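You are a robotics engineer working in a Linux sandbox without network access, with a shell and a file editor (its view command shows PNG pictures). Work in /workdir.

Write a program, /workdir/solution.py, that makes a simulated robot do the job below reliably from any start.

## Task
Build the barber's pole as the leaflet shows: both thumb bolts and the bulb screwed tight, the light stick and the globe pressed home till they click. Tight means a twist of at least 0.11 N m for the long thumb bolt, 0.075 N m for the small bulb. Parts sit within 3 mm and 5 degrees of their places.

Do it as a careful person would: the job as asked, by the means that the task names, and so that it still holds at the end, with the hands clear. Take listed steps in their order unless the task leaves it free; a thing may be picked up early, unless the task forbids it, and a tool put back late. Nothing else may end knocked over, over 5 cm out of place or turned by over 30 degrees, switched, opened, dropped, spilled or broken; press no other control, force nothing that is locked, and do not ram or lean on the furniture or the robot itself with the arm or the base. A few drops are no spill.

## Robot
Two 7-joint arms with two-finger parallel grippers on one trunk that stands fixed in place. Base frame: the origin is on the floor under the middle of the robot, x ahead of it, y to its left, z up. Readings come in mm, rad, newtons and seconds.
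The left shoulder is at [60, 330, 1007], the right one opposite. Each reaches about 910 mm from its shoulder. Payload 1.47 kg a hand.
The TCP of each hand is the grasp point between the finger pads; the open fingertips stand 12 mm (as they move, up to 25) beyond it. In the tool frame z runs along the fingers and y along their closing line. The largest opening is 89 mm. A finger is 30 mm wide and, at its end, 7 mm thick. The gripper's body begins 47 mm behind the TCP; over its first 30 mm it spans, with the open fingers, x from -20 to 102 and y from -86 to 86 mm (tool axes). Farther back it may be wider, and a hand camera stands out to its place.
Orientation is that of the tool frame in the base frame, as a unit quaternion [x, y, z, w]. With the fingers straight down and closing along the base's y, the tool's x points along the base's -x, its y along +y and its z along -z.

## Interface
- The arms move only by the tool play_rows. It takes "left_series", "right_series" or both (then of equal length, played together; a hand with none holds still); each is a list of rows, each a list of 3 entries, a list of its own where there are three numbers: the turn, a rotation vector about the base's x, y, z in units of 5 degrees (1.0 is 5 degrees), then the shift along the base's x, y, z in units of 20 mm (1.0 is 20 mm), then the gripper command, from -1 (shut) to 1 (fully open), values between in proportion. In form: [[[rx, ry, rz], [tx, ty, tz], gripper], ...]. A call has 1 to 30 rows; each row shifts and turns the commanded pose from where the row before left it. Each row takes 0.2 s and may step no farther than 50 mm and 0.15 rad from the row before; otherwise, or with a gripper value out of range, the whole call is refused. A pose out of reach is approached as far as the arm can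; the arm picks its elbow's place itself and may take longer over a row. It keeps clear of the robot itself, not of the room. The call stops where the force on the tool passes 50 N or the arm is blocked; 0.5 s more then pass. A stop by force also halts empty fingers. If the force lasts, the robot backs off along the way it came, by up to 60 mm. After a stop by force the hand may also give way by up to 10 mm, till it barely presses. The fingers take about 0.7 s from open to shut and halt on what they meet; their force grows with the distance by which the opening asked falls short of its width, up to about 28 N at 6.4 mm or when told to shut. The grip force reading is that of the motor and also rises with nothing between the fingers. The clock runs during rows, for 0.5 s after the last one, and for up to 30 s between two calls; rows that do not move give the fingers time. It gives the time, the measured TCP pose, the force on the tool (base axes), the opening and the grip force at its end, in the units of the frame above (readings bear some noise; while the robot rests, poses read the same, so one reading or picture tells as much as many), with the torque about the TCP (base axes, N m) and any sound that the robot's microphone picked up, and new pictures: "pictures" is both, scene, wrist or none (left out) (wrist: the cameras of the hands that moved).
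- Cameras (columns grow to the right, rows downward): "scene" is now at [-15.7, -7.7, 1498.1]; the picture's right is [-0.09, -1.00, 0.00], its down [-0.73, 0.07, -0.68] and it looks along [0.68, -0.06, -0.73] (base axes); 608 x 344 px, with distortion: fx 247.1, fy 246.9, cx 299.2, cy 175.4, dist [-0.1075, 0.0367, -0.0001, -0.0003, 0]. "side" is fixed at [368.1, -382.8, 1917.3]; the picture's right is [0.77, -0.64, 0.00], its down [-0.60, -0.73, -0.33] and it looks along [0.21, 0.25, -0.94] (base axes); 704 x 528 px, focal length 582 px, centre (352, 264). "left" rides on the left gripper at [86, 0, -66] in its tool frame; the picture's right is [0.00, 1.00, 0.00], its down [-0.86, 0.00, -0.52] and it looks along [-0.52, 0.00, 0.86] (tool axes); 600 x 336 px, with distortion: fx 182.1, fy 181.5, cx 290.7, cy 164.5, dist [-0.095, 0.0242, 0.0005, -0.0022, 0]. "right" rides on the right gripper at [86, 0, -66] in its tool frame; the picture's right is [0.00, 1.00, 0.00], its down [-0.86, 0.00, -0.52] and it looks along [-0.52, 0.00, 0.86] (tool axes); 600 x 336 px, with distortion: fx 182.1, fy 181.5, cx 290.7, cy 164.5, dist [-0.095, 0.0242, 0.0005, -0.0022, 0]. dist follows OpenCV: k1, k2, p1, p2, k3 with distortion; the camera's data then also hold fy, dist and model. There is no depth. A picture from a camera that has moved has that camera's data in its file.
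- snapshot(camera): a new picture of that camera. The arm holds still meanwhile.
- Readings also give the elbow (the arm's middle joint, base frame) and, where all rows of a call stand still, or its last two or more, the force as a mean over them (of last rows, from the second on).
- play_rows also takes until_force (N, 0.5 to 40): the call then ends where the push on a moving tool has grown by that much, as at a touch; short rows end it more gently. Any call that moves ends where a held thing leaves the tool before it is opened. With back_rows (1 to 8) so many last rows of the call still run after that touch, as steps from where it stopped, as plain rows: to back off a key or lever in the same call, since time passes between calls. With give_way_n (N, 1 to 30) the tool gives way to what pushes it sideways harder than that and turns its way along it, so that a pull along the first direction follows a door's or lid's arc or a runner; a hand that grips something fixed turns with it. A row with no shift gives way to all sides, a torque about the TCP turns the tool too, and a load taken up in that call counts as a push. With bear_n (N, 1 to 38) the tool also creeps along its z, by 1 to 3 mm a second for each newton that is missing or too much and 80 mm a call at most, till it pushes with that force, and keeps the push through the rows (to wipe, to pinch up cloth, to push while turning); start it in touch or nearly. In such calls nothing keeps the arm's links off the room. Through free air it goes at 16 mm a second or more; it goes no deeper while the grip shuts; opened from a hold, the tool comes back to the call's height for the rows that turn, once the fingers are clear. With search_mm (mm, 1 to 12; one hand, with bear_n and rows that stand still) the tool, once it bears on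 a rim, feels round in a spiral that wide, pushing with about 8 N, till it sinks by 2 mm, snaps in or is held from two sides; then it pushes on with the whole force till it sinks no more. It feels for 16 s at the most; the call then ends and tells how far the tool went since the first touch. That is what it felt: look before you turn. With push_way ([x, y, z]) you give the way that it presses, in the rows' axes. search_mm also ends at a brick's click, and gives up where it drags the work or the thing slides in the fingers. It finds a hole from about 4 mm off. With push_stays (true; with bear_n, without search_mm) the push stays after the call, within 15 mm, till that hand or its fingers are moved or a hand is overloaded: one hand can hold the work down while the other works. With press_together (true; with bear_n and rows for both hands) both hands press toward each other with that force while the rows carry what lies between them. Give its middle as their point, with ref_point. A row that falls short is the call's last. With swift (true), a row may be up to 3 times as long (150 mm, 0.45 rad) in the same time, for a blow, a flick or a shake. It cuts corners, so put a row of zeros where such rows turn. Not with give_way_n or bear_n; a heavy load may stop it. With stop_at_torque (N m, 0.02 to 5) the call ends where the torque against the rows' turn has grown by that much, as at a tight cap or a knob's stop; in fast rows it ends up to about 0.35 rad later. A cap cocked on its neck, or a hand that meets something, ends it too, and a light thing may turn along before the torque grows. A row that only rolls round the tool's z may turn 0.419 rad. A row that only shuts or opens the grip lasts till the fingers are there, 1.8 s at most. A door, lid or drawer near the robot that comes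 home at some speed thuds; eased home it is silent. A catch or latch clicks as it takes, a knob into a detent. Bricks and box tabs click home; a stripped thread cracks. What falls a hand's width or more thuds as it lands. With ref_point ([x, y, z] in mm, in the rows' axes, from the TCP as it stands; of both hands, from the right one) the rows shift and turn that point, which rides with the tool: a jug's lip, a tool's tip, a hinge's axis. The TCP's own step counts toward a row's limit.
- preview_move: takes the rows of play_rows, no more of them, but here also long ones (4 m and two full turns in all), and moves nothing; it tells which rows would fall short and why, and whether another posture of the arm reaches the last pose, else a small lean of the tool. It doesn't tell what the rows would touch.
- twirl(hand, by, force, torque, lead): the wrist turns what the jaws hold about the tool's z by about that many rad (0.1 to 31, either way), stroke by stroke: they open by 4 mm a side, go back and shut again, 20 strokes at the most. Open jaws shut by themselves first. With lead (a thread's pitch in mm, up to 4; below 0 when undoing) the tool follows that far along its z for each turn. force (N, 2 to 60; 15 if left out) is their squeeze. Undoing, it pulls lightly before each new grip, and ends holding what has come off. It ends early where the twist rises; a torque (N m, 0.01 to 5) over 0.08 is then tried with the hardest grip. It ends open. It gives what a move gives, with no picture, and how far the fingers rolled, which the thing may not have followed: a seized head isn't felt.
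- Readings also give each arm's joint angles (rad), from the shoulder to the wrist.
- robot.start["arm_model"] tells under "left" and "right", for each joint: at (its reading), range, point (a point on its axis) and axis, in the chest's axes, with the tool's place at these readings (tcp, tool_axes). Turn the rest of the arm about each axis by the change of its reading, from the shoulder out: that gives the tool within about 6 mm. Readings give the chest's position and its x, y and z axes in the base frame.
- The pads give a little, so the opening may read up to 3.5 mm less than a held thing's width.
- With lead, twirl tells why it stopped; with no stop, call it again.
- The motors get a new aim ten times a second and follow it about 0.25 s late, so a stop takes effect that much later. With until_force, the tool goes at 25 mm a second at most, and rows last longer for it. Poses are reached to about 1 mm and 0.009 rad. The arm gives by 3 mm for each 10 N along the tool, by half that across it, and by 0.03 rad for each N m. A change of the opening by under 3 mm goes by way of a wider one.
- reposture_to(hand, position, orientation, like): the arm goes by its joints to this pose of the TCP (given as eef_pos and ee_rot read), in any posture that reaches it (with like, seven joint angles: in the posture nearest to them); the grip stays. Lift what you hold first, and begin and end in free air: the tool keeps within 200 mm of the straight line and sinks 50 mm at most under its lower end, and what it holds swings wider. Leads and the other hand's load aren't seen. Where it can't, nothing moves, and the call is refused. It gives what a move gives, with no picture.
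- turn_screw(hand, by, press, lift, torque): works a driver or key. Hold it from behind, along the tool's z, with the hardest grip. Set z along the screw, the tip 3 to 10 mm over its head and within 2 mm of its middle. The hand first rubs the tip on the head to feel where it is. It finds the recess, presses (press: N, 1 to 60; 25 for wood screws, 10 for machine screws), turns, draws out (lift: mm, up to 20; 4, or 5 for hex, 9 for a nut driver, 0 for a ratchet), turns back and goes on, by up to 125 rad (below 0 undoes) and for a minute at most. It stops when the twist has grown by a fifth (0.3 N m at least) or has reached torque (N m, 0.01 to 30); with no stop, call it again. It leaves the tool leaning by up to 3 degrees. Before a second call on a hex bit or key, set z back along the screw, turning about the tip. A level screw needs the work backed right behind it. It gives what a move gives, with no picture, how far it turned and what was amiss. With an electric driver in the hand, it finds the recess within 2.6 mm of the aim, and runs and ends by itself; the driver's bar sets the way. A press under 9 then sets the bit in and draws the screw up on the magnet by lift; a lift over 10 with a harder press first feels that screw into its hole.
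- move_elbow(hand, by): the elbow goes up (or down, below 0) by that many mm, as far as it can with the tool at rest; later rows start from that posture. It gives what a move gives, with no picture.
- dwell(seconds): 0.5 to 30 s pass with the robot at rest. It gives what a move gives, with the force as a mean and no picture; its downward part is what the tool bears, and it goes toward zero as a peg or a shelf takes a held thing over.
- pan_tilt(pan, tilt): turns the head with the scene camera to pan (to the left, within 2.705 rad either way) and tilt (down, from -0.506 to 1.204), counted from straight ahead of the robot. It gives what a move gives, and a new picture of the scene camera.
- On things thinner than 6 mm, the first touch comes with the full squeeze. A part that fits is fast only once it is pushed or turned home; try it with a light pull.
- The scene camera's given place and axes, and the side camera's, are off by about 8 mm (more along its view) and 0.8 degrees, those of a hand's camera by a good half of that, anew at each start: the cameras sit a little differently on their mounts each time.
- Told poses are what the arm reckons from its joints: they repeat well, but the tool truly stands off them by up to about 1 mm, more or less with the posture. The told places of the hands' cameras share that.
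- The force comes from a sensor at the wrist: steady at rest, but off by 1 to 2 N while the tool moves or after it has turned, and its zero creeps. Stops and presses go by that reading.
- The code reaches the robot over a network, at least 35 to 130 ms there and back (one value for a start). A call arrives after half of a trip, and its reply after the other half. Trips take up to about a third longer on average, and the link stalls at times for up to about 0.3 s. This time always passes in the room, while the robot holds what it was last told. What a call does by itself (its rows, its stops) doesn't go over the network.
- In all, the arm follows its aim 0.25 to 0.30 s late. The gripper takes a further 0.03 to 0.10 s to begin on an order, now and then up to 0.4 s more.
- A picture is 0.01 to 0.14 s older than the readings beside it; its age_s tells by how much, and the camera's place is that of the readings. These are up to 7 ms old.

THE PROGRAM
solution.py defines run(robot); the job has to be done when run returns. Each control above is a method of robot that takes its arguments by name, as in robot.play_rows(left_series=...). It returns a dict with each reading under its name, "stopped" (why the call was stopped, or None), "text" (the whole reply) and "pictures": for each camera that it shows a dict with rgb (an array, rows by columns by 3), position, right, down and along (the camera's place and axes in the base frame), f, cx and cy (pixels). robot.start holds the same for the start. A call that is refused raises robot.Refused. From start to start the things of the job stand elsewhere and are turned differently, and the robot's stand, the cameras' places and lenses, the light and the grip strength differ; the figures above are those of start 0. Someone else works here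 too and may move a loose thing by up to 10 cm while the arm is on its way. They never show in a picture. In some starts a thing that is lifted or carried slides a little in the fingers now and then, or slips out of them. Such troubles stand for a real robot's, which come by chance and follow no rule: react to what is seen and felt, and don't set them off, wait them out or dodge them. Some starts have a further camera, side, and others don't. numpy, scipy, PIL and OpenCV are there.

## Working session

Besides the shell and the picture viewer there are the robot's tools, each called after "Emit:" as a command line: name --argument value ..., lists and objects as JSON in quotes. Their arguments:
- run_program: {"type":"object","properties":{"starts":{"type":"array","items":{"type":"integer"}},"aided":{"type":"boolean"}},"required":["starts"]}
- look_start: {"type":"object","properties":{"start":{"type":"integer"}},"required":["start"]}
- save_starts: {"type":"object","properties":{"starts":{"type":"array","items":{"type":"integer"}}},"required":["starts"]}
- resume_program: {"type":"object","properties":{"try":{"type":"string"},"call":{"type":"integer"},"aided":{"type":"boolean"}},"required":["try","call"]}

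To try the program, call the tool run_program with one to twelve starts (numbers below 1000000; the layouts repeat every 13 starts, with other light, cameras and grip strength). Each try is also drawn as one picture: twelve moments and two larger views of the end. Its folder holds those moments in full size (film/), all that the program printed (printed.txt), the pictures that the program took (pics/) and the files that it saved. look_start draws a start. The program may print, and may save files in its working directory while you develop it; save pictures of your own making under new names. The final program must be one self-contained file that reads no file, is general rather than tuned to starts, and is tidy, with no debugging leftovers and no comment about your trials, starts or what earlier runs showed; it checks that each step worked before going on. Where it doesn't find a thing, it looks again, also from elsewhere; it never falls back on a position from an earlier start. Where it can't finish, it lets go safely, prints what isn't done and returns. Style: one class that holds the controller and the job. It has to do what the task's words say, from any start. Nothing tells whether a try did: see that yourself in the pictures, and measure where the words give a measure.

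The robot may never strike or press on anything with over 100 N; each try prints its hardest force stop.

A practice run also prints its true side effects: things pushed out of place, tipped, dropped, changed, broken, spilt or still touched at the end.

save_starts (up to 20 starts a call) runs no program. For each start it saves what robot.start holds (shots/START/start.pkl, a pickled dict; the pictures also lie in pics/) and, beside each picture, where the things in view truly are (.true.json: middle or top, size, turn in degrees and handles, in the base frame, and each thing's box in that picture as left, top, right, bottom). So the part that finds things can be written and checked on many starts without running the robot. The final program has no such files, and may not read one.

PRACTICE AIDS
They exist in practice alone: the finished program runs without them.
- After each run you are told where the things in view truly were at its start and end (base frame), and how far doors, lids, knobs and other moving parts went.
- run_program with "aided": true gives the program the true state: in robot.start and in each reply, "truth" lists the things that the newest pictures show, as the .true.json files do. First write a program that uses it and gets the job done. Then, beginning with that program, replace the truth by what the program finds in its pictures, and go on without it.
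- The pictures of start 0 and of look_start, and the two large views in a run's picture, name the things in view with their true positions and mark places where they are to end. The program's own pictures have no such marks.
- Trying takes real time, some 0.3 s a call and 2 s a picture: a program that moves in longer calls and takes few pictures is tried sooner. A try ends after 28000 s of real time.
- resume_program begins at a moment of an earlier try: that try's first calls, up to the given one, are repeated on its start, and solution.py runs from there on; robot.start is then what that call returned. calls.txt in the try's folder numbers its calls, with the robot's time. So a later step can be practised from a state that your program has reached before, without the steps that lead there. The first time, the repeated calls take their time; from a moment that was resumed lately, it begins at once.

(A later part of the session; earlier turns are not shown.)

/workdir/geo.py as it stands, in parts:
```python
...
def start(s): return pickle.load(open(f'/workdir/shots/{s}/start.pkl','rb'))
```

```bash
cd /workdir && ls && cat src/aid.py
```

```text
crop.py
ex1.py
ex2.py
ex3.py
ex_base.py
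geo.py
j1.py
j2.py
j3.py
kin.py
lay.py
mont.py
pics
recm.py
runs
shots
solution.py
src
start0
t.py
v
import numpy as np, pickle
from scipy.spatial.transform import Rotation
np.set_printoptions(precision=2,suppress=True,linewidth=200)
HANDS=('left','right'); UP=np.array([0,0,1.]); TABLE=740.
def spin(axis,a):
    x,y,z=axis; c,s=np.cos(a),np.sin(a); C=1-c
    return np.array([[c+x*x*C,x*y*C-z*s,x*z*C+y*s],[y*x*C+z*s,c+y*y*C,y*z*C-x*s],[z*x*C-y*s,z*y*C+x*s,c+z*z*C]])
def tool_axes(yaw,lean): return spin(UP,np.radians(yaw))@spin((0,1,0),-np.radians(lean))@np.diag([1.,-1,-1])
def tip(gap): return np.sqrt(55**2-(gap/2-9)**2)-30
# width, grip, low, height
G={'drive ring':(33,13,5,20),'light stick':(14,117,0,128),'striped drum':(38,104,0,118),'top bush':(38,11,6,16),'clear tube':(50,135,0,150),
   'brass collar':(59,9,3,18),'hollow pillar':(14,134,0,142),'pole crown':(22,31,25,38),'long thumb bolt':(20,163,157,173),'small bulb':(22,30,19,43),'white globe':(56,37,0,65),'name plate':(50,26,14,34)}
class B:
    def __init__(s,robot):
        s.robot=robot; s.now=dict(robot.start); s.jaw={h:min(1,s.now[h+'_finger_gap']/44.5-1) if s.now[h+'_finger_force']<3 else -1. for h in HANDS}; s.rec=[]
    def call(s,name,**k):
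        o=getattr(s.robot,name)(**k); 
        if name not in('snapshot','preview_move'): s.now=o
        ex={a:b for a,b in o.items() if not a.startswith(('left','right','chest','head ','stopped')) and a not in('stopped','text','t','truth','pictures','taken')}
        if ex: print('   EXTRA',ex)
        return o
    def pose(s,h): return np.array(s.now[h+'_eef_pos']),Rotation.from_quat(s.now[h+'_ee_rot']).as_matrix()
    def show(s,h,tag=''):
        o=s.now
        print(tag,'t',o['t'],o[h+'_eef_pos'],'F',o[h+'_force'],'T',o[h+'_torque'],'gap',o[h+'_finger_gap'],o[h+'_finger_force'],(o['stopped'] or '')[:14]+(o['stopped'] or '')[30:75])
    def shoulder(s,h): return np.array([60,330 if h=='left' else -330,1007.])
    def fk(s,h,q):
        g=-1 if h=='left' else 1
        P0=s.shoulder(h)+np.array([[0,0,0],[0,0,0],[0,0,293],[52.5,0,293],[-25,0,635.5],[-25,0,635.5],[-101,0,732.5]])
        A0=np.array([[0,0,g],[0,1,0]]*4,float)
        R=np.eye(3);t=np.zeros(3);P=[];A=[]
        for i in range(7):
            P.append(R@P0[i]+t);A.append(R@A0[i])
            r=spin(A0[i],q[i]); t=t+R@(P0[i]-r@P0[i]); R=R@r
        return R@(P0[6]+150*UP)+t,R@np.diag([-1.,-1,1]),np.array(P),np.array(A)
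    def ik(s,h,p,R):
        g=-1 if h=='left' else 1
        d=p-s.shoulder(h); az=np.arctan2(d[1],d[0]); rel=(np.arctan2(R[0,1],-R[1,1])-az+np.pi)%(2*np.pi)-np.pi
        q=np.array([g*az,.2,0,1.8,0,.6,-g*rel])
        lo=np.array([-3,-2,-3,.45,-3,-1.6,-3]);hi=np.array([3,2,3,3.1,3,3,3])
        for i in range(60):
            t,Rc,P,A=s.fk(h,q)
            e=np.r_[(p-t)/300,Rotation.from_matrix(R@Rc.T).as_rotvec(),-.05*q[2]*(i<40)]
            J=np.vstack([np.cross(A,t-P).T/300,A.T,.05*np.eye(7)[2]])
            d=np.linalg.solve(J.T@J+2e-4*np.eye(7),J.T@e)
            q=np.clip(q+d*min(1,0.3/(np.abs(d).max()+1e-9)),lo,hi)
            if np.abs(d).max()<1e-4: break
        return q if np.linalg.norm(e[:6])<3e-3 else None
    def slack(s,h,p,R):
        F=p-247*R[:,2]-s.shoulder(h); u=F/np.linalg.norm(F)+.5*UP; u=u-R[:,2]*(u@R[:,2]); u/=np.linalg.norm(u)
        d=np.linalg.norm(F-76*u); return min(649-d,(d-150)/3)
    def travel(s,h,p,R):
        q=s.ik(h,np.array(p,float),R)
        s.call('reposture_to',hand=h,position=list(p),orientation=list(Rotation.from_matrix(R).as_quat()),like=list(q))
        if s.now['stopped']: print('  travel',s.now['stopped'])
    def rows(s,h,d,w=(0,0,0),step=30,**k):
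        d=np.array(d,float); w=np.array(w,float)
        n=int(min(30,max(1,np.ceil(np.linalg.norm(d)/step),np.ceil(np.linalg.norm(w)/0.12))))
        return s.call('play_rows',**{h+'_series':[[list(np.degrees(w)/5/n),list(d/20/n),s.jaw[h]]]*n},**k)
    def move(s,h,p,R=None,**k):
        p0,R0=s.pose(h)
        return s.rows(h,p-p0,np.zeros(3) if R is None else Rotation.from_matrix(R@R0.T).as_rotvec(),**k)
    def grip(s,h,gap):
        s.jaw[h]=float(np.clip(gap/44.5-1,-1,1)); s.rows(h,(0,0,0))
    def snap(s,h,label):
        o=s.call('snapshot',camera=h)
        s.rec.append(dict(label=label,hand=h,pose=s.pose(h),gap=s.now[h+'_finger_gap'],pic=o['pictures'][h],truth=o['truth']))
    def truth(s,name,i=0):
        t=[t for t in s.now['truth'] if t['name']==name][i]; return t
    def tp(s,name,i=0):
        t=s.truth(name,i); print('    truth',name,t['centre'],'yaw',t['yaw'],'tilt',t['tilt'],t['foot_top_z'])
    def offset(s,name,lean):
        w,g,low,H=G[name]; a=np.radians(lean); R=tool_axes(0,lean)
        hc=max(g,low+17*np.cos(a)+15*abs(np.sin(a))+1)
        return np.array([0,0,tip(w)-17])-hc*R[2]
    def radial(s,h,p):
        d=p-s.shoulder(h); return np.degrees(np.arctan2(d[1],d[0]))
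    def pick(s,h,name,lean,i=0,yaw=None,lift=None):
        t=s.truth(name,i); foot=np.array([*t['centre'][:2],t['foot_top_z'][0]])
        yaw=s.radial(h,foot) if yaw is None else yaw
        R=tool_axes(yaw,lean); s.off=s.offset(name,lean); p=foot-R@s.off; s.lean=lean; s.name=(name,i)
        print('PICK',name,p,yaw,s.slack(h,p,R))
        s.travel(h,np.r_[p[:2],max(1020,p[2]+60)],R)
        s.jaw[h]=1.
        s.move(h,p+50*UP,R); s.snap(h,'above '+name)
        s.grip(h,min(89,G[name][0]+22))
        s.move(h,p+12*UP,R); s.move(h,p,step=5,until_force=3); s.show(h,' at'); s.snap(h,'at '+name)
        s.grip(h,0); s.show(h,' shut'); s.tp(name,i); s.snap(h,'shut '+name)
        p1,R1=s.pose(h); s.off=R1.T@(foot-p1); s.off[1]=0
        s.rows(h,(0,0,70),step=8); s.show(h,' lifted'); s.tp(name,i)
        s.rows(h,(0,0,(lift or 945)-foot[2]-70)); s.show(h,' up'); s.tp(name,i); assert s.now[h+'_finger_gap']>G[name][0]-5
    def foot(s,h):
        p,R=s.pose(h); return p+R@s.off
    def bring(s,h,mouth,yaw=None):
        yaw=s.radial(h,mouth) if yaw is None else yaw
        R=tool_axes(yaw,s.lean); z=max(s.foot(h)[2],mouth[2]+25); back=-spin(UP,np.radians(yaw))[:,0]*45
        s.travel(h,np.r_[mouth[:2],z]+back-R@s.off,R)
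        s.move(h,mouth+22*UP+back-R@s.off,R); s.snap(h,'back '+s.name[0])
        s.move(h,mouth+22*UP-R@s.off,R); s.snap(h,'over '+s.name[0])
        for z in (16,11,7,4):
            s.rows(h,(mouth+z*UP-s.foot(h))*(.5,.5,1))
        s.tp(*s.name)
    def down(s,h,d,f=3,step=4,**k):
        s.rows(h,(0,0,-d),step=step,until_force=f,**k); s.show(h,f' down {f} foot {s.foot(h)}')
        return s.foot(h)[2]
    def seek(s,h,goal,zmax,f=3):
        for k,(dx,dy) in enumerate([(0,0)]+[(r*np.cos(a),r*np.sin(a)) for r,n in((1.1,6),(2.2,10)) for a in np.arange(n)*2*np.pi/n]):
            if k:
                s.rows(h,(0,0,2.5)); s.rows(h,np.r_[goal[:2]+(dx,dy)-s.foot(h)[:2],0])
            if s.down(h,s.foot(h)[2]-zmax+25,f)<zmax: return True
        raise RuntimeError('no fit')
    def release(s,h,extra=8):
        s.tp(*s.name); s.snap(h,'seated '+s.name[0])
        s.grip(h,G[s.name[0]][0]+extra); s.show(h,' open'); s.tp(*s.name)
        s.rows(h,(0,0,45),step=8); s.snap(h,'after '+s.name[0]); s.tp(*s.name)
        s.rows(h,(0,0,max(0,1030-s.pose(h)[0][2])))
    def park(s,h):
        s.travel(h,s.shoulder(h)+(450,0,80),tool_axes(0,25))
def run(robot):
    b=B(robot)
    try: job(b)
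    finally: pickle.dump(b.rec,open('rec.pkl','wb'))
```

```bash
cd /workdir && cat j1.py j2.py j3.py; cat geo.py lay.py; ls runs shots
```

```text
def job(b):
    C=np.array([700,10,0.]); L,R='left','right'
    b.park(L); b.park(R)
    for h in HANDS:
        for dy,lean,off in ((0,31,(-40,0,900)),(0,31,(-40,0,850)),(35,25,(-30,0,850)),(-35,25,(-30,0,850)),(0,55,(-50,0,860)),(0,12,(-30,0,850)),(0,31,(-40,0,1000))):
            yaw=b.radial(h,C)+dy; p=C+spin(UP,np.radians(yaw))@np.array(off,float)
            b.move(h,p,tool_axes(yaw,lean)); b.snap(h,'cal'); print(np.array(b.now[h+'_joint angles']),b.pose(h)[0]-p)
        b.park(h)
    b.pick(R,'drive ring',25,lift=900); b.bring(R,C+798*UP); b.seek(R,C,790); b.release(R)
    b.pick(R,'light stick',25); b.bring(R,C+804*UP); b.seek(R,C,793)
    for f in (6,10,15,22): b.down(R,15,f,step=1); b.tp('light stick')
    b.release(R); b.park(R)
    top=b.truth('light stick')['foot_top_z'][1]
    b.pick(L,'striped drum',25); b.bring(L,C+top*UP); b.seek(L,C,797); b.release(L)
def job(b):
    C=np.array([700,10,0.]); L,R='left','right'; Y=np.array([0,45,0.])
    b.pick(L,'top bush',25); b.bring(L,C+911*UP); b.seek(L,C,904); b.release(L)
    b.pick(L,'clear tube',28); b.bring(L,C+917*UP); b.down(L,100); b.seek(L,C,781); b.release(L)
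    top=b.truth('clear tube')['foot_top_z'][1]
    b.pick(L,'brass collar',55); b.bring(L,C+top*UP); b.seek(L,C,top-10); b.down(L,90,2); b.rows(L,(0,0,4)); b.release(L); b.park(L)
    b.pick(R,'hollow pillar',28); b.bring(R,C-Y+798*UP,0); b.seek(R,C-Y,793); b.release(R,4)
    b.pick(R,'hollow pillar',35,1); b.bring(R,C+Y+798*UP,8); b.seek(R,C+Y,793); b.release(R,4); b.park(R)
    top=b.truth('hollow pillar')['foot_top_z'][1]
    b.pick(L,'pole crown',28,yaw=20); b.bring(L,C+(top+2)*UP,20-57); b.down(L,20);b.down(L,10,6); b.release(L)
import time
T0=time.time()
def ref(b,h): return list(np.r_[(b.foot(h)-b.pose(h)[0])[:2],0])
def yaw(b,h): R=b.pose(h)[1]; return np.degrees(np.arctan2(R[0,1],-R[1,1]))
def state(b,h,name,i,tag):
    t=b.truth(name,i); c=b.truth('brass collar'); o=b.now
    print(tag,f"w{time.time()-T0:.0f} t",o['t'],'F',o[h+'_force'],'Tz',o[h+'_torque'][2],'gap',o[h+'_finger_gap'],t['centre'],t['yaw'],'col',c['centre'][:2],c['yaw'],'foot',b.foot(h).round(1),'yaw',yaw(b,h).round(1),'up',(b.pose(h)[1][2]-tool_axes(0,b.lean)[2])*57.3,(o['stopped'] or '')[:17])
def screw(b,h,X,lean,name,i,n,tq,top,half=50):
    rad=b.radial(h,X); w=G[name][0]; b.lean=lean; b.name=(name,i); b.off=b.offset(name,lean)
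    t=b.truth(name,i); X=np.r_[X[:2],t['foot_top_z'][0]]
    R=tool_axes(rad+half,lean); b.move(h,X-R@b.off,R); b.rows(h,(X-b.foot(h))*.6)
    for k in range(n):
        b.grip(h,0); assert b.now[h+'_finger_gap']>w-4
        kw=dict(give_way_n=1) if k%4<2 else dict(give_way_n=1,bear_n=1.5,push_way=[0,0,-1])
        b.rows(h,(0,0,0),(0,0,np.radians(rad-half-yaw(b,h))),ref_point=ref(b,h),stop_at_torque=tq,**kw); state(b,h,name,i,k)
        if b.now['stopped']:
            if yaw(b,h)<rad-half+25:
                b.grip(h,w+7); b.rows(h,(0,0,0),(0,0,.8),ref_point=ref(b,h)); b.grip(h,0)
            for j in range(12):
                b.rows(h,(0,0,0),(0,0,-np.radians(3)),ref_point=ref(b,h),give_way_n=1); state(b,h,name,i,'   inc')
                if b.now[h+'_torque'][2]>top: break
            done=b.now[h+'_torque'][2]>top*.6
        else: done=False
        b.grip(h,w+7)
        if done: state(b,h,name,i,'   open'); break
        R=tool_axes(rad+half,lean); b.move(h,b.foot(h)-R@b.off,R)
    b.rows(h,(0,0,50)); b.tp(name,i); b.snap(h,'after '+name)
def job(b):
    C=np.array([700,10,0.]); L,R='left','right'; Y=np.array([0,45,0.]); n='long thumb bolt'
    b.rows(L,(0,0,30)); b.park(L)
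    G[n]=(20,160,0,173)
    b.pick(R,n,27); b.bring(R,C-Y+936*UP); b.seek(R,C-Y,925); b.down(R,100,2.5)
    b.grip(R,27); b.tp(n); b.rows(R,(0,0,20))
    G[n]=(20,163,160,173)
    screw(b,R,C-Y,25,n,0,20,0.1,0.3)
import numpy as np, cv2, pickle
def K(p): return np.array([[p['f'],0,p['cx']],[0,p.get('fy',p['f']),p['cy']],[0,0,1.]])
def D(p): return np.array(p.get('dist',np.zeros(5)),float)
def Rm(p): return np.array([p['right'],p['down'],p['along']],float)
def ray(p,uv):
    n=cv2.undistortPointsIter(np.array(uv,float).reshape(-1,1,2),K(p),D(p),None,None,(3,50,1e-9)).reshape(-1,2)
    d=np.c_[n,np.ones(len(n))]@Rm(p)
    return d/np.linalg.norm(d,axis=1,keepdims=True)
def onz(p,uv,z):
    d=ray(p,uv); o=np.array(p['position'],float)
    return o+d*((z-o[2])/d[:,2:3])
def proj(p,X):
    c=(np.array(X,float).reshape(-1,3)-np.array(p['position']))@Rm(p).T
    return cv2.projectPoints(c,np.zeros(3),np.zeros(3),K(p),D(p))[0].reshape(-1,2)
def tri(obs):
    A=np.zeros((3,3));b=np.zeros(3)
    for p,uv in obs:
        d=ray(p,uv)[0];M=np.eye(3)-np.outer(d,d);A+=M;b+=M@np.array(p['position'])
    return np.linalg.solve(A,b)
def start(s): return pickle.load(open(f'/workdir/shots/{s}/start.pkl','rb'))
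import pickle, json, glob,sys
ab={'brass collar':'col','clear tube':'tube','drive ring':'ring','pole base':'base','pole crown':'crown','small bulb':'bulb','striped drum':'drum','top bush':'bush','white globe':'globe','name plate':'plate','light stick':'stick'}
for s in map(int,sys.argv[1:]):
    d=pickle.load(open(f'shots/{s}/start.pkl','rb'))
    T={}
    for f in glob.glob(f'shots/{s}/pics/*.true.json'):
        for t in json.load(open(f))['things']:
            T[t['name']]=t
    print(s,'side' in d['pictures'],[int(x) for x in d['left_eef_pos']],[int(x) for x in d['right_eef_pos']],d['head pan, tilt'],' '.join(f"{ab[k]}({T[k]['centre'][0]:.0f},{T[k]['centre'][1]:.0f}"+(f",{T[k]['yaw']:.0f})" if ab[k] in('base','plate','crown') else ')') for k in ab if k in T), T['light stick']['foot_top_z'])
runs:
003_start9
004_start4
005_start5
006_start5
007_start5
008_start5
009_start5
010_start5

shots:
0
1
10
11
12
13
14
15
16
17
18
19
2
20
21
22
23
24
25
26
27
28
29
3
30
31
32
4
5
6
7
8
9
```

View /workdir/start0/pics/000_scene.png

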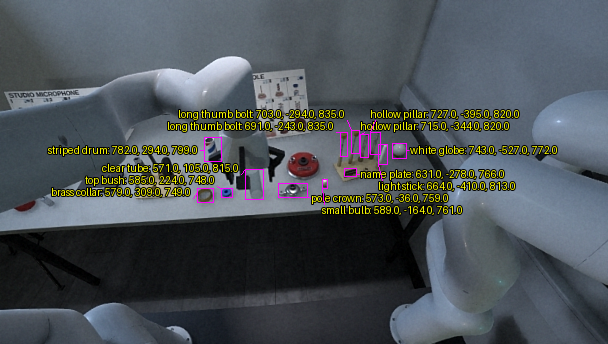

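```bash
cd /workdir && cat recm.py mont.py crop.py; python3 lay.py 0 1 2 3 4 5 6 7 8 9 10 11 12; tail -5 runs/010_start5/calls.txt; ls runs/010_start5 runs/010_start5/film
```

```text
import pickle,cv2,numpy as np,sys,glob,re
rec=[]
for r in sys.argv[1].split(','): rec+=pickle.load(open(glob.glob(f'runs/{r}*')[0]+'/rec.pkl','rb'))
im=[]
for k,r in enumerate(rec):
    if re.search(sys.argv[2],r['label']):
        i=r['pic']['rgb'][96:336,170:410,::-1]; i=(255*(i/255.)**0.75).astype('uint8'); i=cv2.resize(i,(300,300),interpolation=cv2.INTER_CUBIC); cv2.putText(i,f"{k} {r['label']}",(5,15),0,.5,(0,255,255)); im.append(i)
while len(im)%6: im.append(im[0]*0)
cv2.imwrite('v/a.png',np.vstack([np.hstack(im[i:i+6]) for i in range(0,len(im),6)]))
import cv2,glob,numpy as np,sys
run=sorted(glob.glob(f'runs/{sys.argv[1]}*'))[-1]
pat=sys.argv[2]; a=int(sys.argv[3]) if len(sys.argv)>3 else 1; b=int(sys.argv[4]) if len(sys.argv)>4 else 99999
f=[x for x in glob.glob(run+'/pics/*.png') if any(p in x.split('/')[-1] for p in pat.split(',')) and a<=int(x.split('/')[-1].split('_')[0])<=b]
f.sort(key=lambda x:int(x.split('/')[-1].split('_')[0]))
im=[]
for x in f:
    i=cv2.resize(cv2.imread(x),(600,336)); cv2.putText(i,x.split('/')[-1],(5,15),0,.5,(0,255,255)); im.append(i)
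while len(im)%3: im.append(im[0]*0)
cv2.imwrite('v/a.png',np.vstack([np.hstack(im[i:i+3]) for i in range(0,len(im),3)]))
import cv2,glob,numpy as np,sys
run=sorted(glob.glob(f'runs/{sys.argv[1]}*'))[-1]
im=[]
for a in sys.argv[2:]:
    n,x,y,r=map(int,a.split(','))
    f=glob.glob(f'{run}/pics/{n:03d}_*.png')[0]
    i=cv2.getRectSubPix(cv2.imread(f),(2*r,2*r),(x,y))
    i=(255*(i/255.)**0.7).astype('uint8')
    i=cv2.resize(i,(450,450),interpolation=cv2.INTER_CUBIC); cv2.putText(i,a,(5,15),0,.5,(0,255,255)); im.append(i)
while len(im)%4: im.append(im[0]*0)
cv2.imwrite('v/a.png',np.vstack([np.hstack(im[i:i+4]) for i in range(0,len(im),4)]))
0 True [383, 76, 1055] [287, -659, 1024] [-0.089, 0.826] col(579,309) tube(571,105) ring(808,62) crown(573,-36,-82) bulb(589,-164) drum(782,294) bush(585,224) globe(743,-527) plate(631,-278,-77) stick(664,-410) [749.0, 877.0]
1 True [451, 102, 1025] [394, -242, 1098] [-0.033, 0.808] col(557,202) tube(740,280) ring(660,352) base(700,-40,-90) crown(693,168,161) bulb(620,-183) drum(915,311) bush(579,66) globe(750,-179) plate(681,-293,-106) stick(645,-424) [749.0, 877.0]
2 True [375, 111, 1072] [433, -248, 1096] [0.108, 0.826] col(542,233) tube(698,407) ring(608,335) crown(705,158,-157) bulb(847,-191) drum(700,301) bush(547,141) globe(561,-149) plate(657,-220,-95) stick(646,-356) [749.0, 877.0]
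3 True [384, 76, 1097] [437, -299, 988] [0.024, 0.82] col(674,323) tube(591,168) ring(573,279) crown(712,172,-25) bulb(867,-238) drum(569,-5) bush(749,462) globe(567,-163) plate(668,-207,-90) stick(670,-343) [749.0, 877.0]
4 True [387, -57, 1097] [383, -533, 1097] [-0.565, 0.855] col(728,-48) tube(636,-227) ring(781,-158) base(537,-453,-135) crown(727,-370,-12) bulb(402,-719) drum(822,-266) bush(732,-223) globe(499,-309) plate(289,-469,-131) stick(202,-573) [749.0, 877.0]
5 True [431, 168, 1014] [253, -551, 1057] [0.049, 0.812] col(632,332) tube(807,436) ring(649,-129) base(700,10,-90) crown(670,188,147) bulb(559,-34) drum(538,166) bush(554,321) globe(862,-90) plate(660,-229,-80) stick(686,-363) [749.0, 877.0]
6 True [439, 143, 1060] [314, -639, 1072] [0.019, 0.738] col(700,178) tube(561,271) ring(774,307) crown(548,-129,169) bulb(843,-141) drum(701,81) bush(575,63) globe(791,-342) plate(582,-313,-90) stick(583,-449) [749.0, 877.0]
7 True [450, 105, 1036] [372, -275, 1088] [0.009, 0.819] col(643,264) tube(590,110) ring(712,343) base(700,-40,-90) crown(750,111,21) bulb(556,-191) drum(550,287) bush(850,250) globe(873,-317) plate(643,-250,-87) stick(651,-386) [749.0, 877.0]
8 True [390, 33, 1050] [385, -307, 1086] [0.033, 0.812] col(621,223) tube(789,328) ring(579,-52) base(700,-90,-90) crown(576,84,-85) bulb(807,-365) drum(671,75) bush(632,313) globe(548,-191) plate(625,-232,-90) stick(626,-368) [749.0, 877.0]
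9 True [377, 103, 1080] [421, -190, 1058] [0.115, 0.826] col(694,442) tube(540,248) ring(593,316) crown(717,204,-67) bulb(876,-269) drum(567,177) bush(578,90) globe(723,-442) plate(665,-147,-86) stick(677,-283) [749.0, 877.0]
10 True [437, 150, 1065] [473, -296, 990] [0.063, 0.63] col(588,189) tube(590,396) ring(586,307) base(700,10,-90) crown(726,153,164) bulb(607,-436) drum(719,345) bush(817,-1) globe(589,-332) plate(731,-152,-119) stick(667,-272) [749.0, 877.0]
11 True [430, 168, 1037] [265, -540, 1098] [0.073, 0.836] col(540,334) tube(678,455) ring(706,243) crown(591,162,119) bulb(853,-228) drum(786,238) bush(625,321) globe(549,-60) plate(575,-191,-111) stick(529,-319) [749.0, 877.0]
12 True [375, 111, 1067] [396, -238, 1083] [-0.016, 0.819] col(572,118) tube(821,310) ring(616,284) crown(727,113,131) bulb(580,-68) drum(539,42) bush(634,219) globe(545,-232) plate(685,-229,-115) stick(630,-353) [749.0, 877.0]
450 565.8 s play_rows
451 566.6 s play_rows
452 567.6 s play_rows
453 568.6 s play_rows
454 568.6 s snapshot
runs/010_start5:
calls.txt
film
film.png
pics
printed.txt
rec.pkl
solution.py

runs/010_start5/film:
00_330s.png
01_348s.png
02_367s.png
03_389s.png
04_412s.png
05_436s.png
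06_436s.png
07_460s.png
08_486s.png
09_512s.png
10_540s.png
11_569s.png
```

View /workdir/runs/010_start5/film.png

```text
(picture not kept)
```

```bash
cd /workdir && python3 recm.py 006,007 'above|shut|back|over' && cp v/a.png v/b.png
```

```text
(no output)
```

View /workdir/v/b.png

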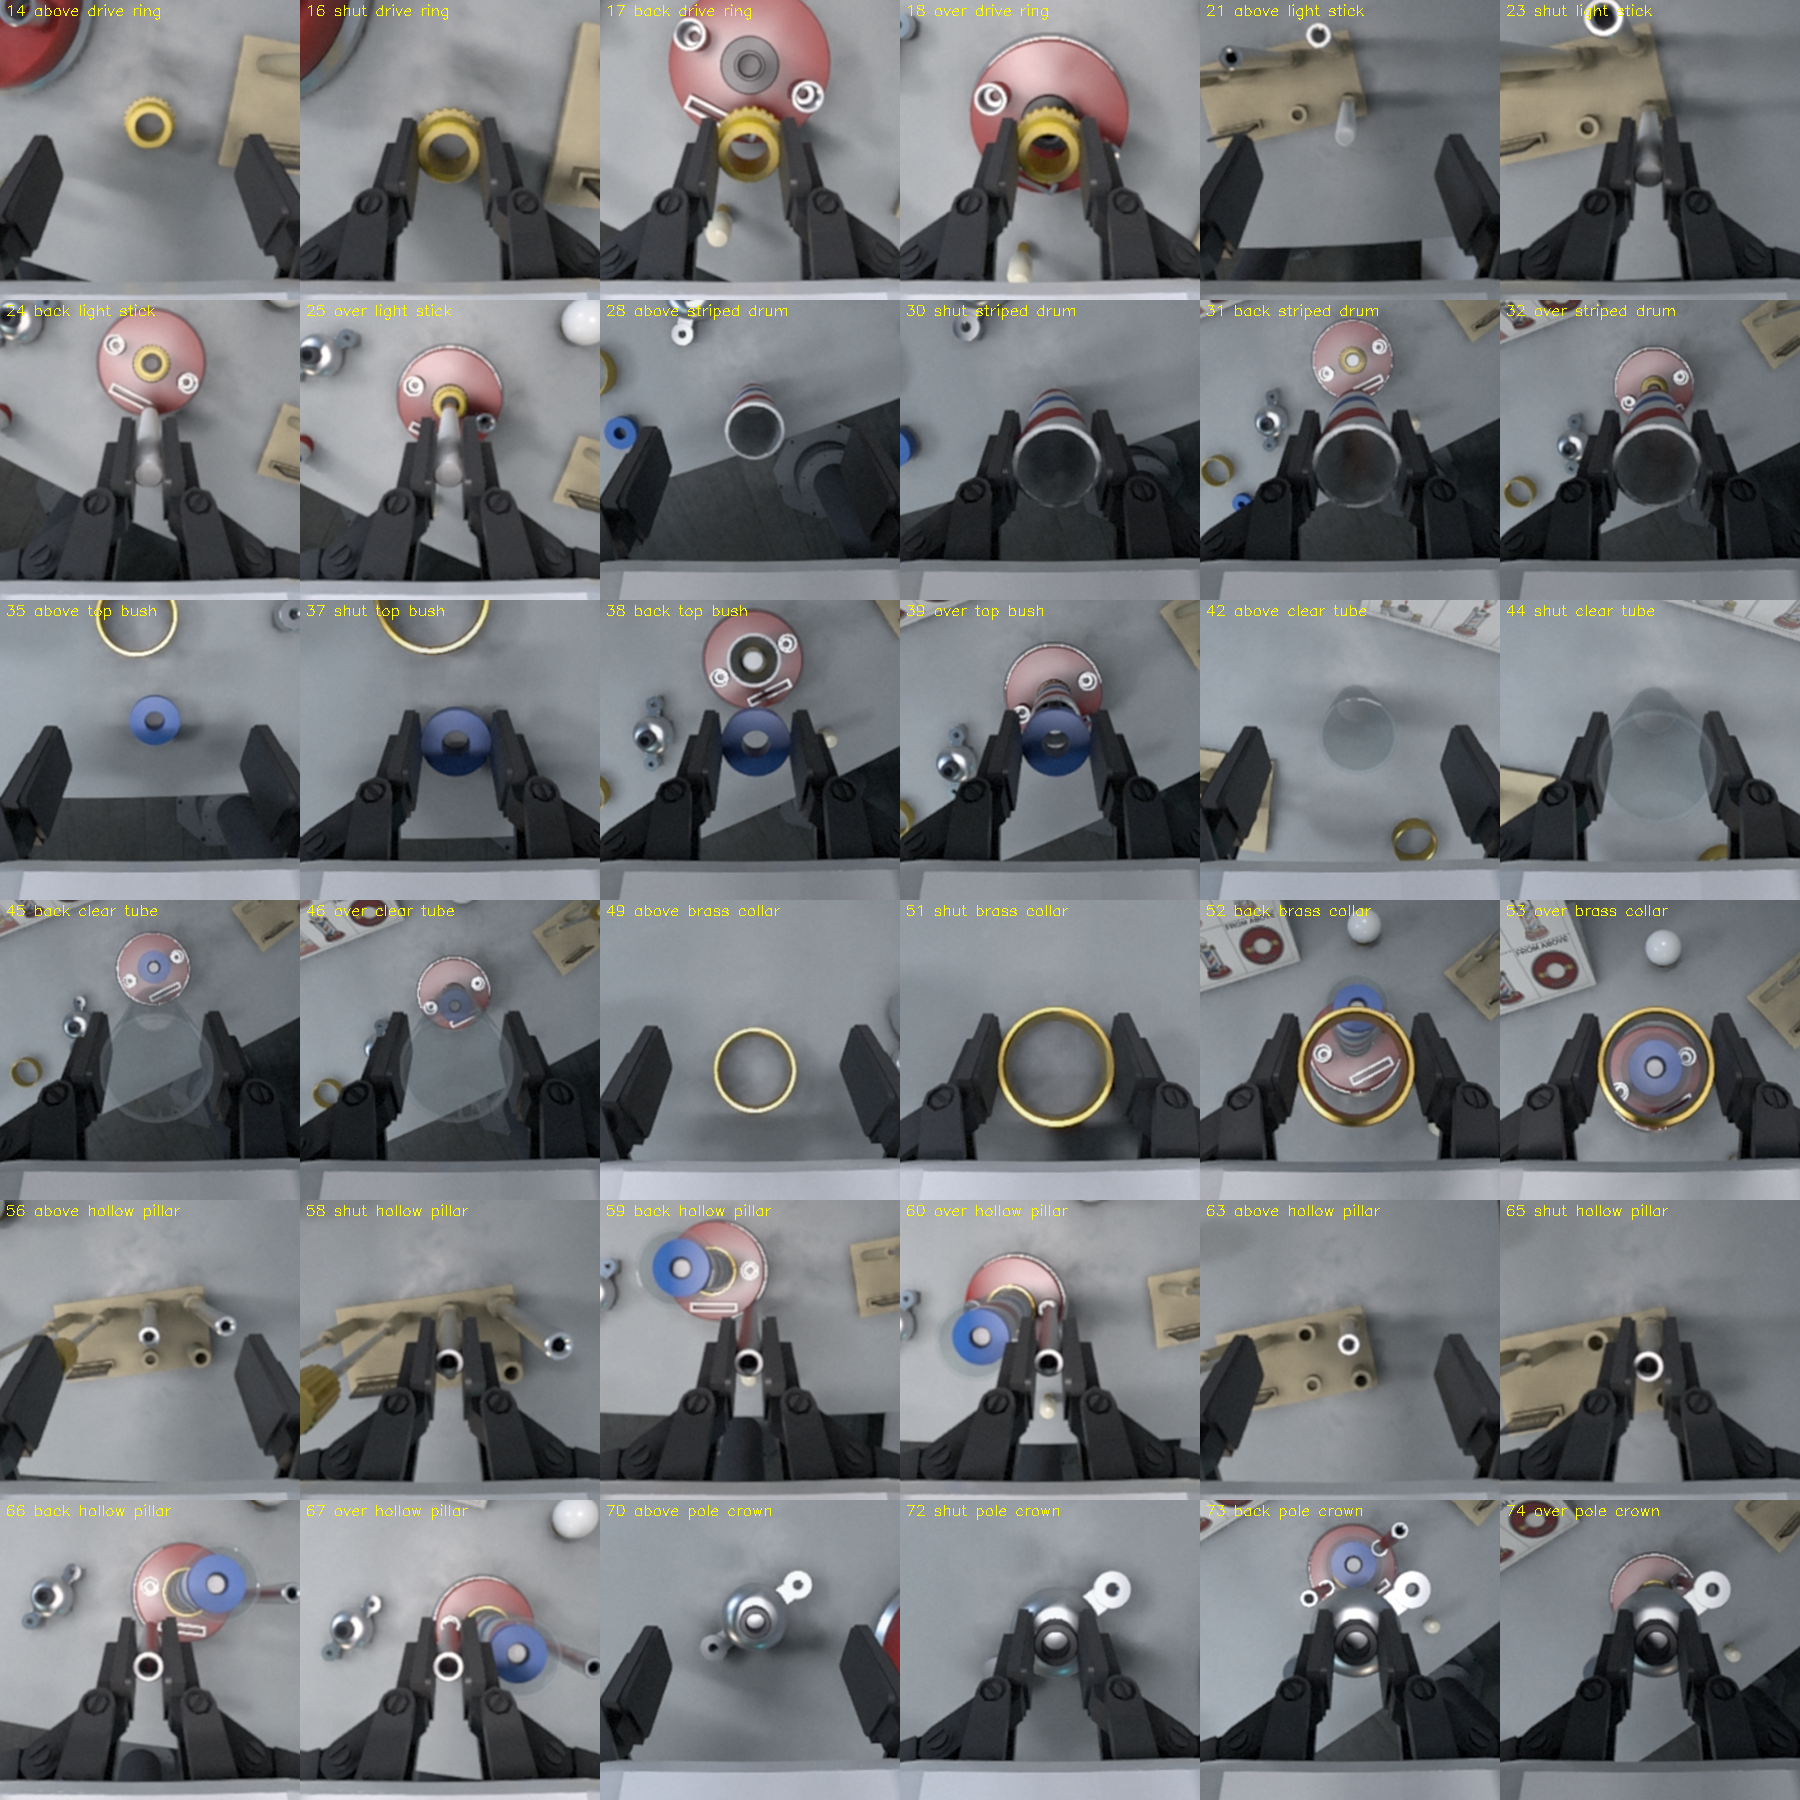

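```bash
cd /workdir && python3 -c "
from geo import *
d=start(5)
for h in ('left','right'):
    m=d['arm_model'][h]; print(m.keys() if hasattr(m,'keys') else type(m)); print([j['range'] for j in m['joints']] if 'joints' in m else m)
import pickle
r=pickle.load(open('runs/010_start5/rec.pkl','rb'))[-1]
for t in r['truth']: print(t)
" | cut -c1-330
```

```text
dict_keys(['at', 'range', 'point', 'axis', 'slides', 'tcp', 'tool_axes'])
{'at': [0.68539, -0.2522, -0.24784, 2.15862, -0.0651, 1.22889, -2.67489], 'range': [[-3.05433, 3.05433], [-2.02458, 2.05949], [-3.05433, 3.05433], [-0.05236, 3.15905], [-3.05433, 3.05433], [-1.65806, 3.10669], [-3.05433, 3.05433]], 'point': [[60.0, 330.0, 0.0], [60.0, 330.0, 0.0], [3.4, 376.3, 283.7], [49.7, 355.1, 296.4], [363.
dict_keys(['at', 'range', 'point', 'axis', 'slides', 'tcp', 'tool_axes'])
{'at': [-0.70703, -0.64246, -0.10577, 2.34258, -0.06301, 1.4371, 2.35934], 'range': [[-3.05433, 3.05433], [-2.02458, 2.05949], [-3.05433, 3.05433], [-0.05236, 3.15905], [-3.05433, 3.05433], [-1.65806, 3.10669], [-3.05433, 3.05433]], 'point': [[60.0, -330.0, 0.0], [60.0, -330.0, 0.0], [-73.5, -216.0, 234.6], [-45.3, -247.3, 265.9
{'name': 'striped drum', 'centre': [702.0, 3.0, 847.0], 'size': [38.0, 38.0, 118.0], 'yaw': -74.0, 'tilt': 0, 'foot_top_z': [788.0, 906.0]}
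{'name': 'clear tube', 'centre': [702.0, 3.0, 851.0], 'size': [50.0, 50.0, 150.0], 'yaw': 79.0, 'tilt': 0, 'foot_top_z': [776.0, 926.0]}
{'name': 'brass collar', 'centre': [701.0, 4.0, 785.0], 'size': [59.0, 59.0, 18.0], 'yaw': 72.0, 'tilt': 0, 'foot_top_z': [776.0, 794.0]}
{'name': 'hollow pillar', 'centre': [704.0, -42.0, 855.0], 'size': [14.0, 14.0, 142.0], 'yaw': -80.0, 'tilt': 0, 'foot_top_z': [784.0, 926.0]}
{'name': 'hollow pillar', 'centre': [700.0, 48.0, 855.0], 'size': [14.0, 14.0, 142.0], 'yaw': -67.0, 'tilt': 1, 'foot_top_z': [784.0, 926.0]}
{'name': 'pole crown', 'centre': [704.0, 4.0, 939.0], 'size': [114.0, 58.0, 38.0], 'yaw': 91.0, 'tilt': 0, 'foot_top_z': [920.0, 958.0]}
{'name': 'name plate', 'centre': [660.0, -229.0, 766.0], 'size': [50.0, 4.0, 34.0], 'yaw': -80.0, 'tilt': 0, 'foot_top_z': [749.0, 783.0]}
{'name': 'long thumb bolt', 'centre': [704.0, -42.0, 865.0], 'size': [20.0, 20.0, 173.0], 'yaw': -104.0, 'tilt': 0, 'foot_top_z': [779.0, 952.0]}
{'name': 'long thumb bolt', 'centre': [731.0, -248.0, 836.0], 'size': [20.0, 20.0, 173.0], 'yaw': -79.0, 'tilt': 1, 'foot_top_z': [749.0, 922.0]}
{'name': 'small bulb', 'centre': [559.0, -34.0, 761.0], 'size': [22.0, 22.0, 43.0], 'yaw': -8.0, 'tilt': 0, 'foot_top_z': [740.0, 783.0]}
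{'name': 'white globe', 'centre': [862.0, -90.0, 772.0], 'size': [56.0, 56.0, 65.0], 'yaw': 129.0, 'tilt': 0, 'foot_top_z': [740.0, 805.0]}
{'name': 'pole base', 'centre': [701.0, 3.0, 769.0], 'size': [144.0, 144.0, 58.0], 'yaw': -87.0, 'tilt': 0, 'foot_top_z': [740.0, 798.0]}
{'name': 'pole parts stand', 'centre': [702.0, -280.0, 774.0], 'size': [196.0, 106.0, 69.0], 'yaw': -80.0, 'tilt': 0, 'foot_top_z': [740.0, 809.0]}
{'name': 'pop screen', 'centre': [660.0, 546.0, 824.0], 'size': [17.0, 80.0, 106.0], 'yaw': -90.0, 'tilt': 0, 'foot_top_z': [771.0, 877.0]}
{'name': 'square post', 'centre': [690.0, 604.0, 819.0], 'size': [10.0, 10.0, 140.0], 'yaw': -90.0, 'tilt': 0, 'foot_top_z': [749.0, 889.0]}
{'name': 'pole leaflet', 'centre': [990.0, 225.0, 873.0], 'size': [420.0, 193.0, 265.0], 'yaw': -98.0, 'tilt': 0, 'foot_top_z': [740.0, 1005.0]}
```

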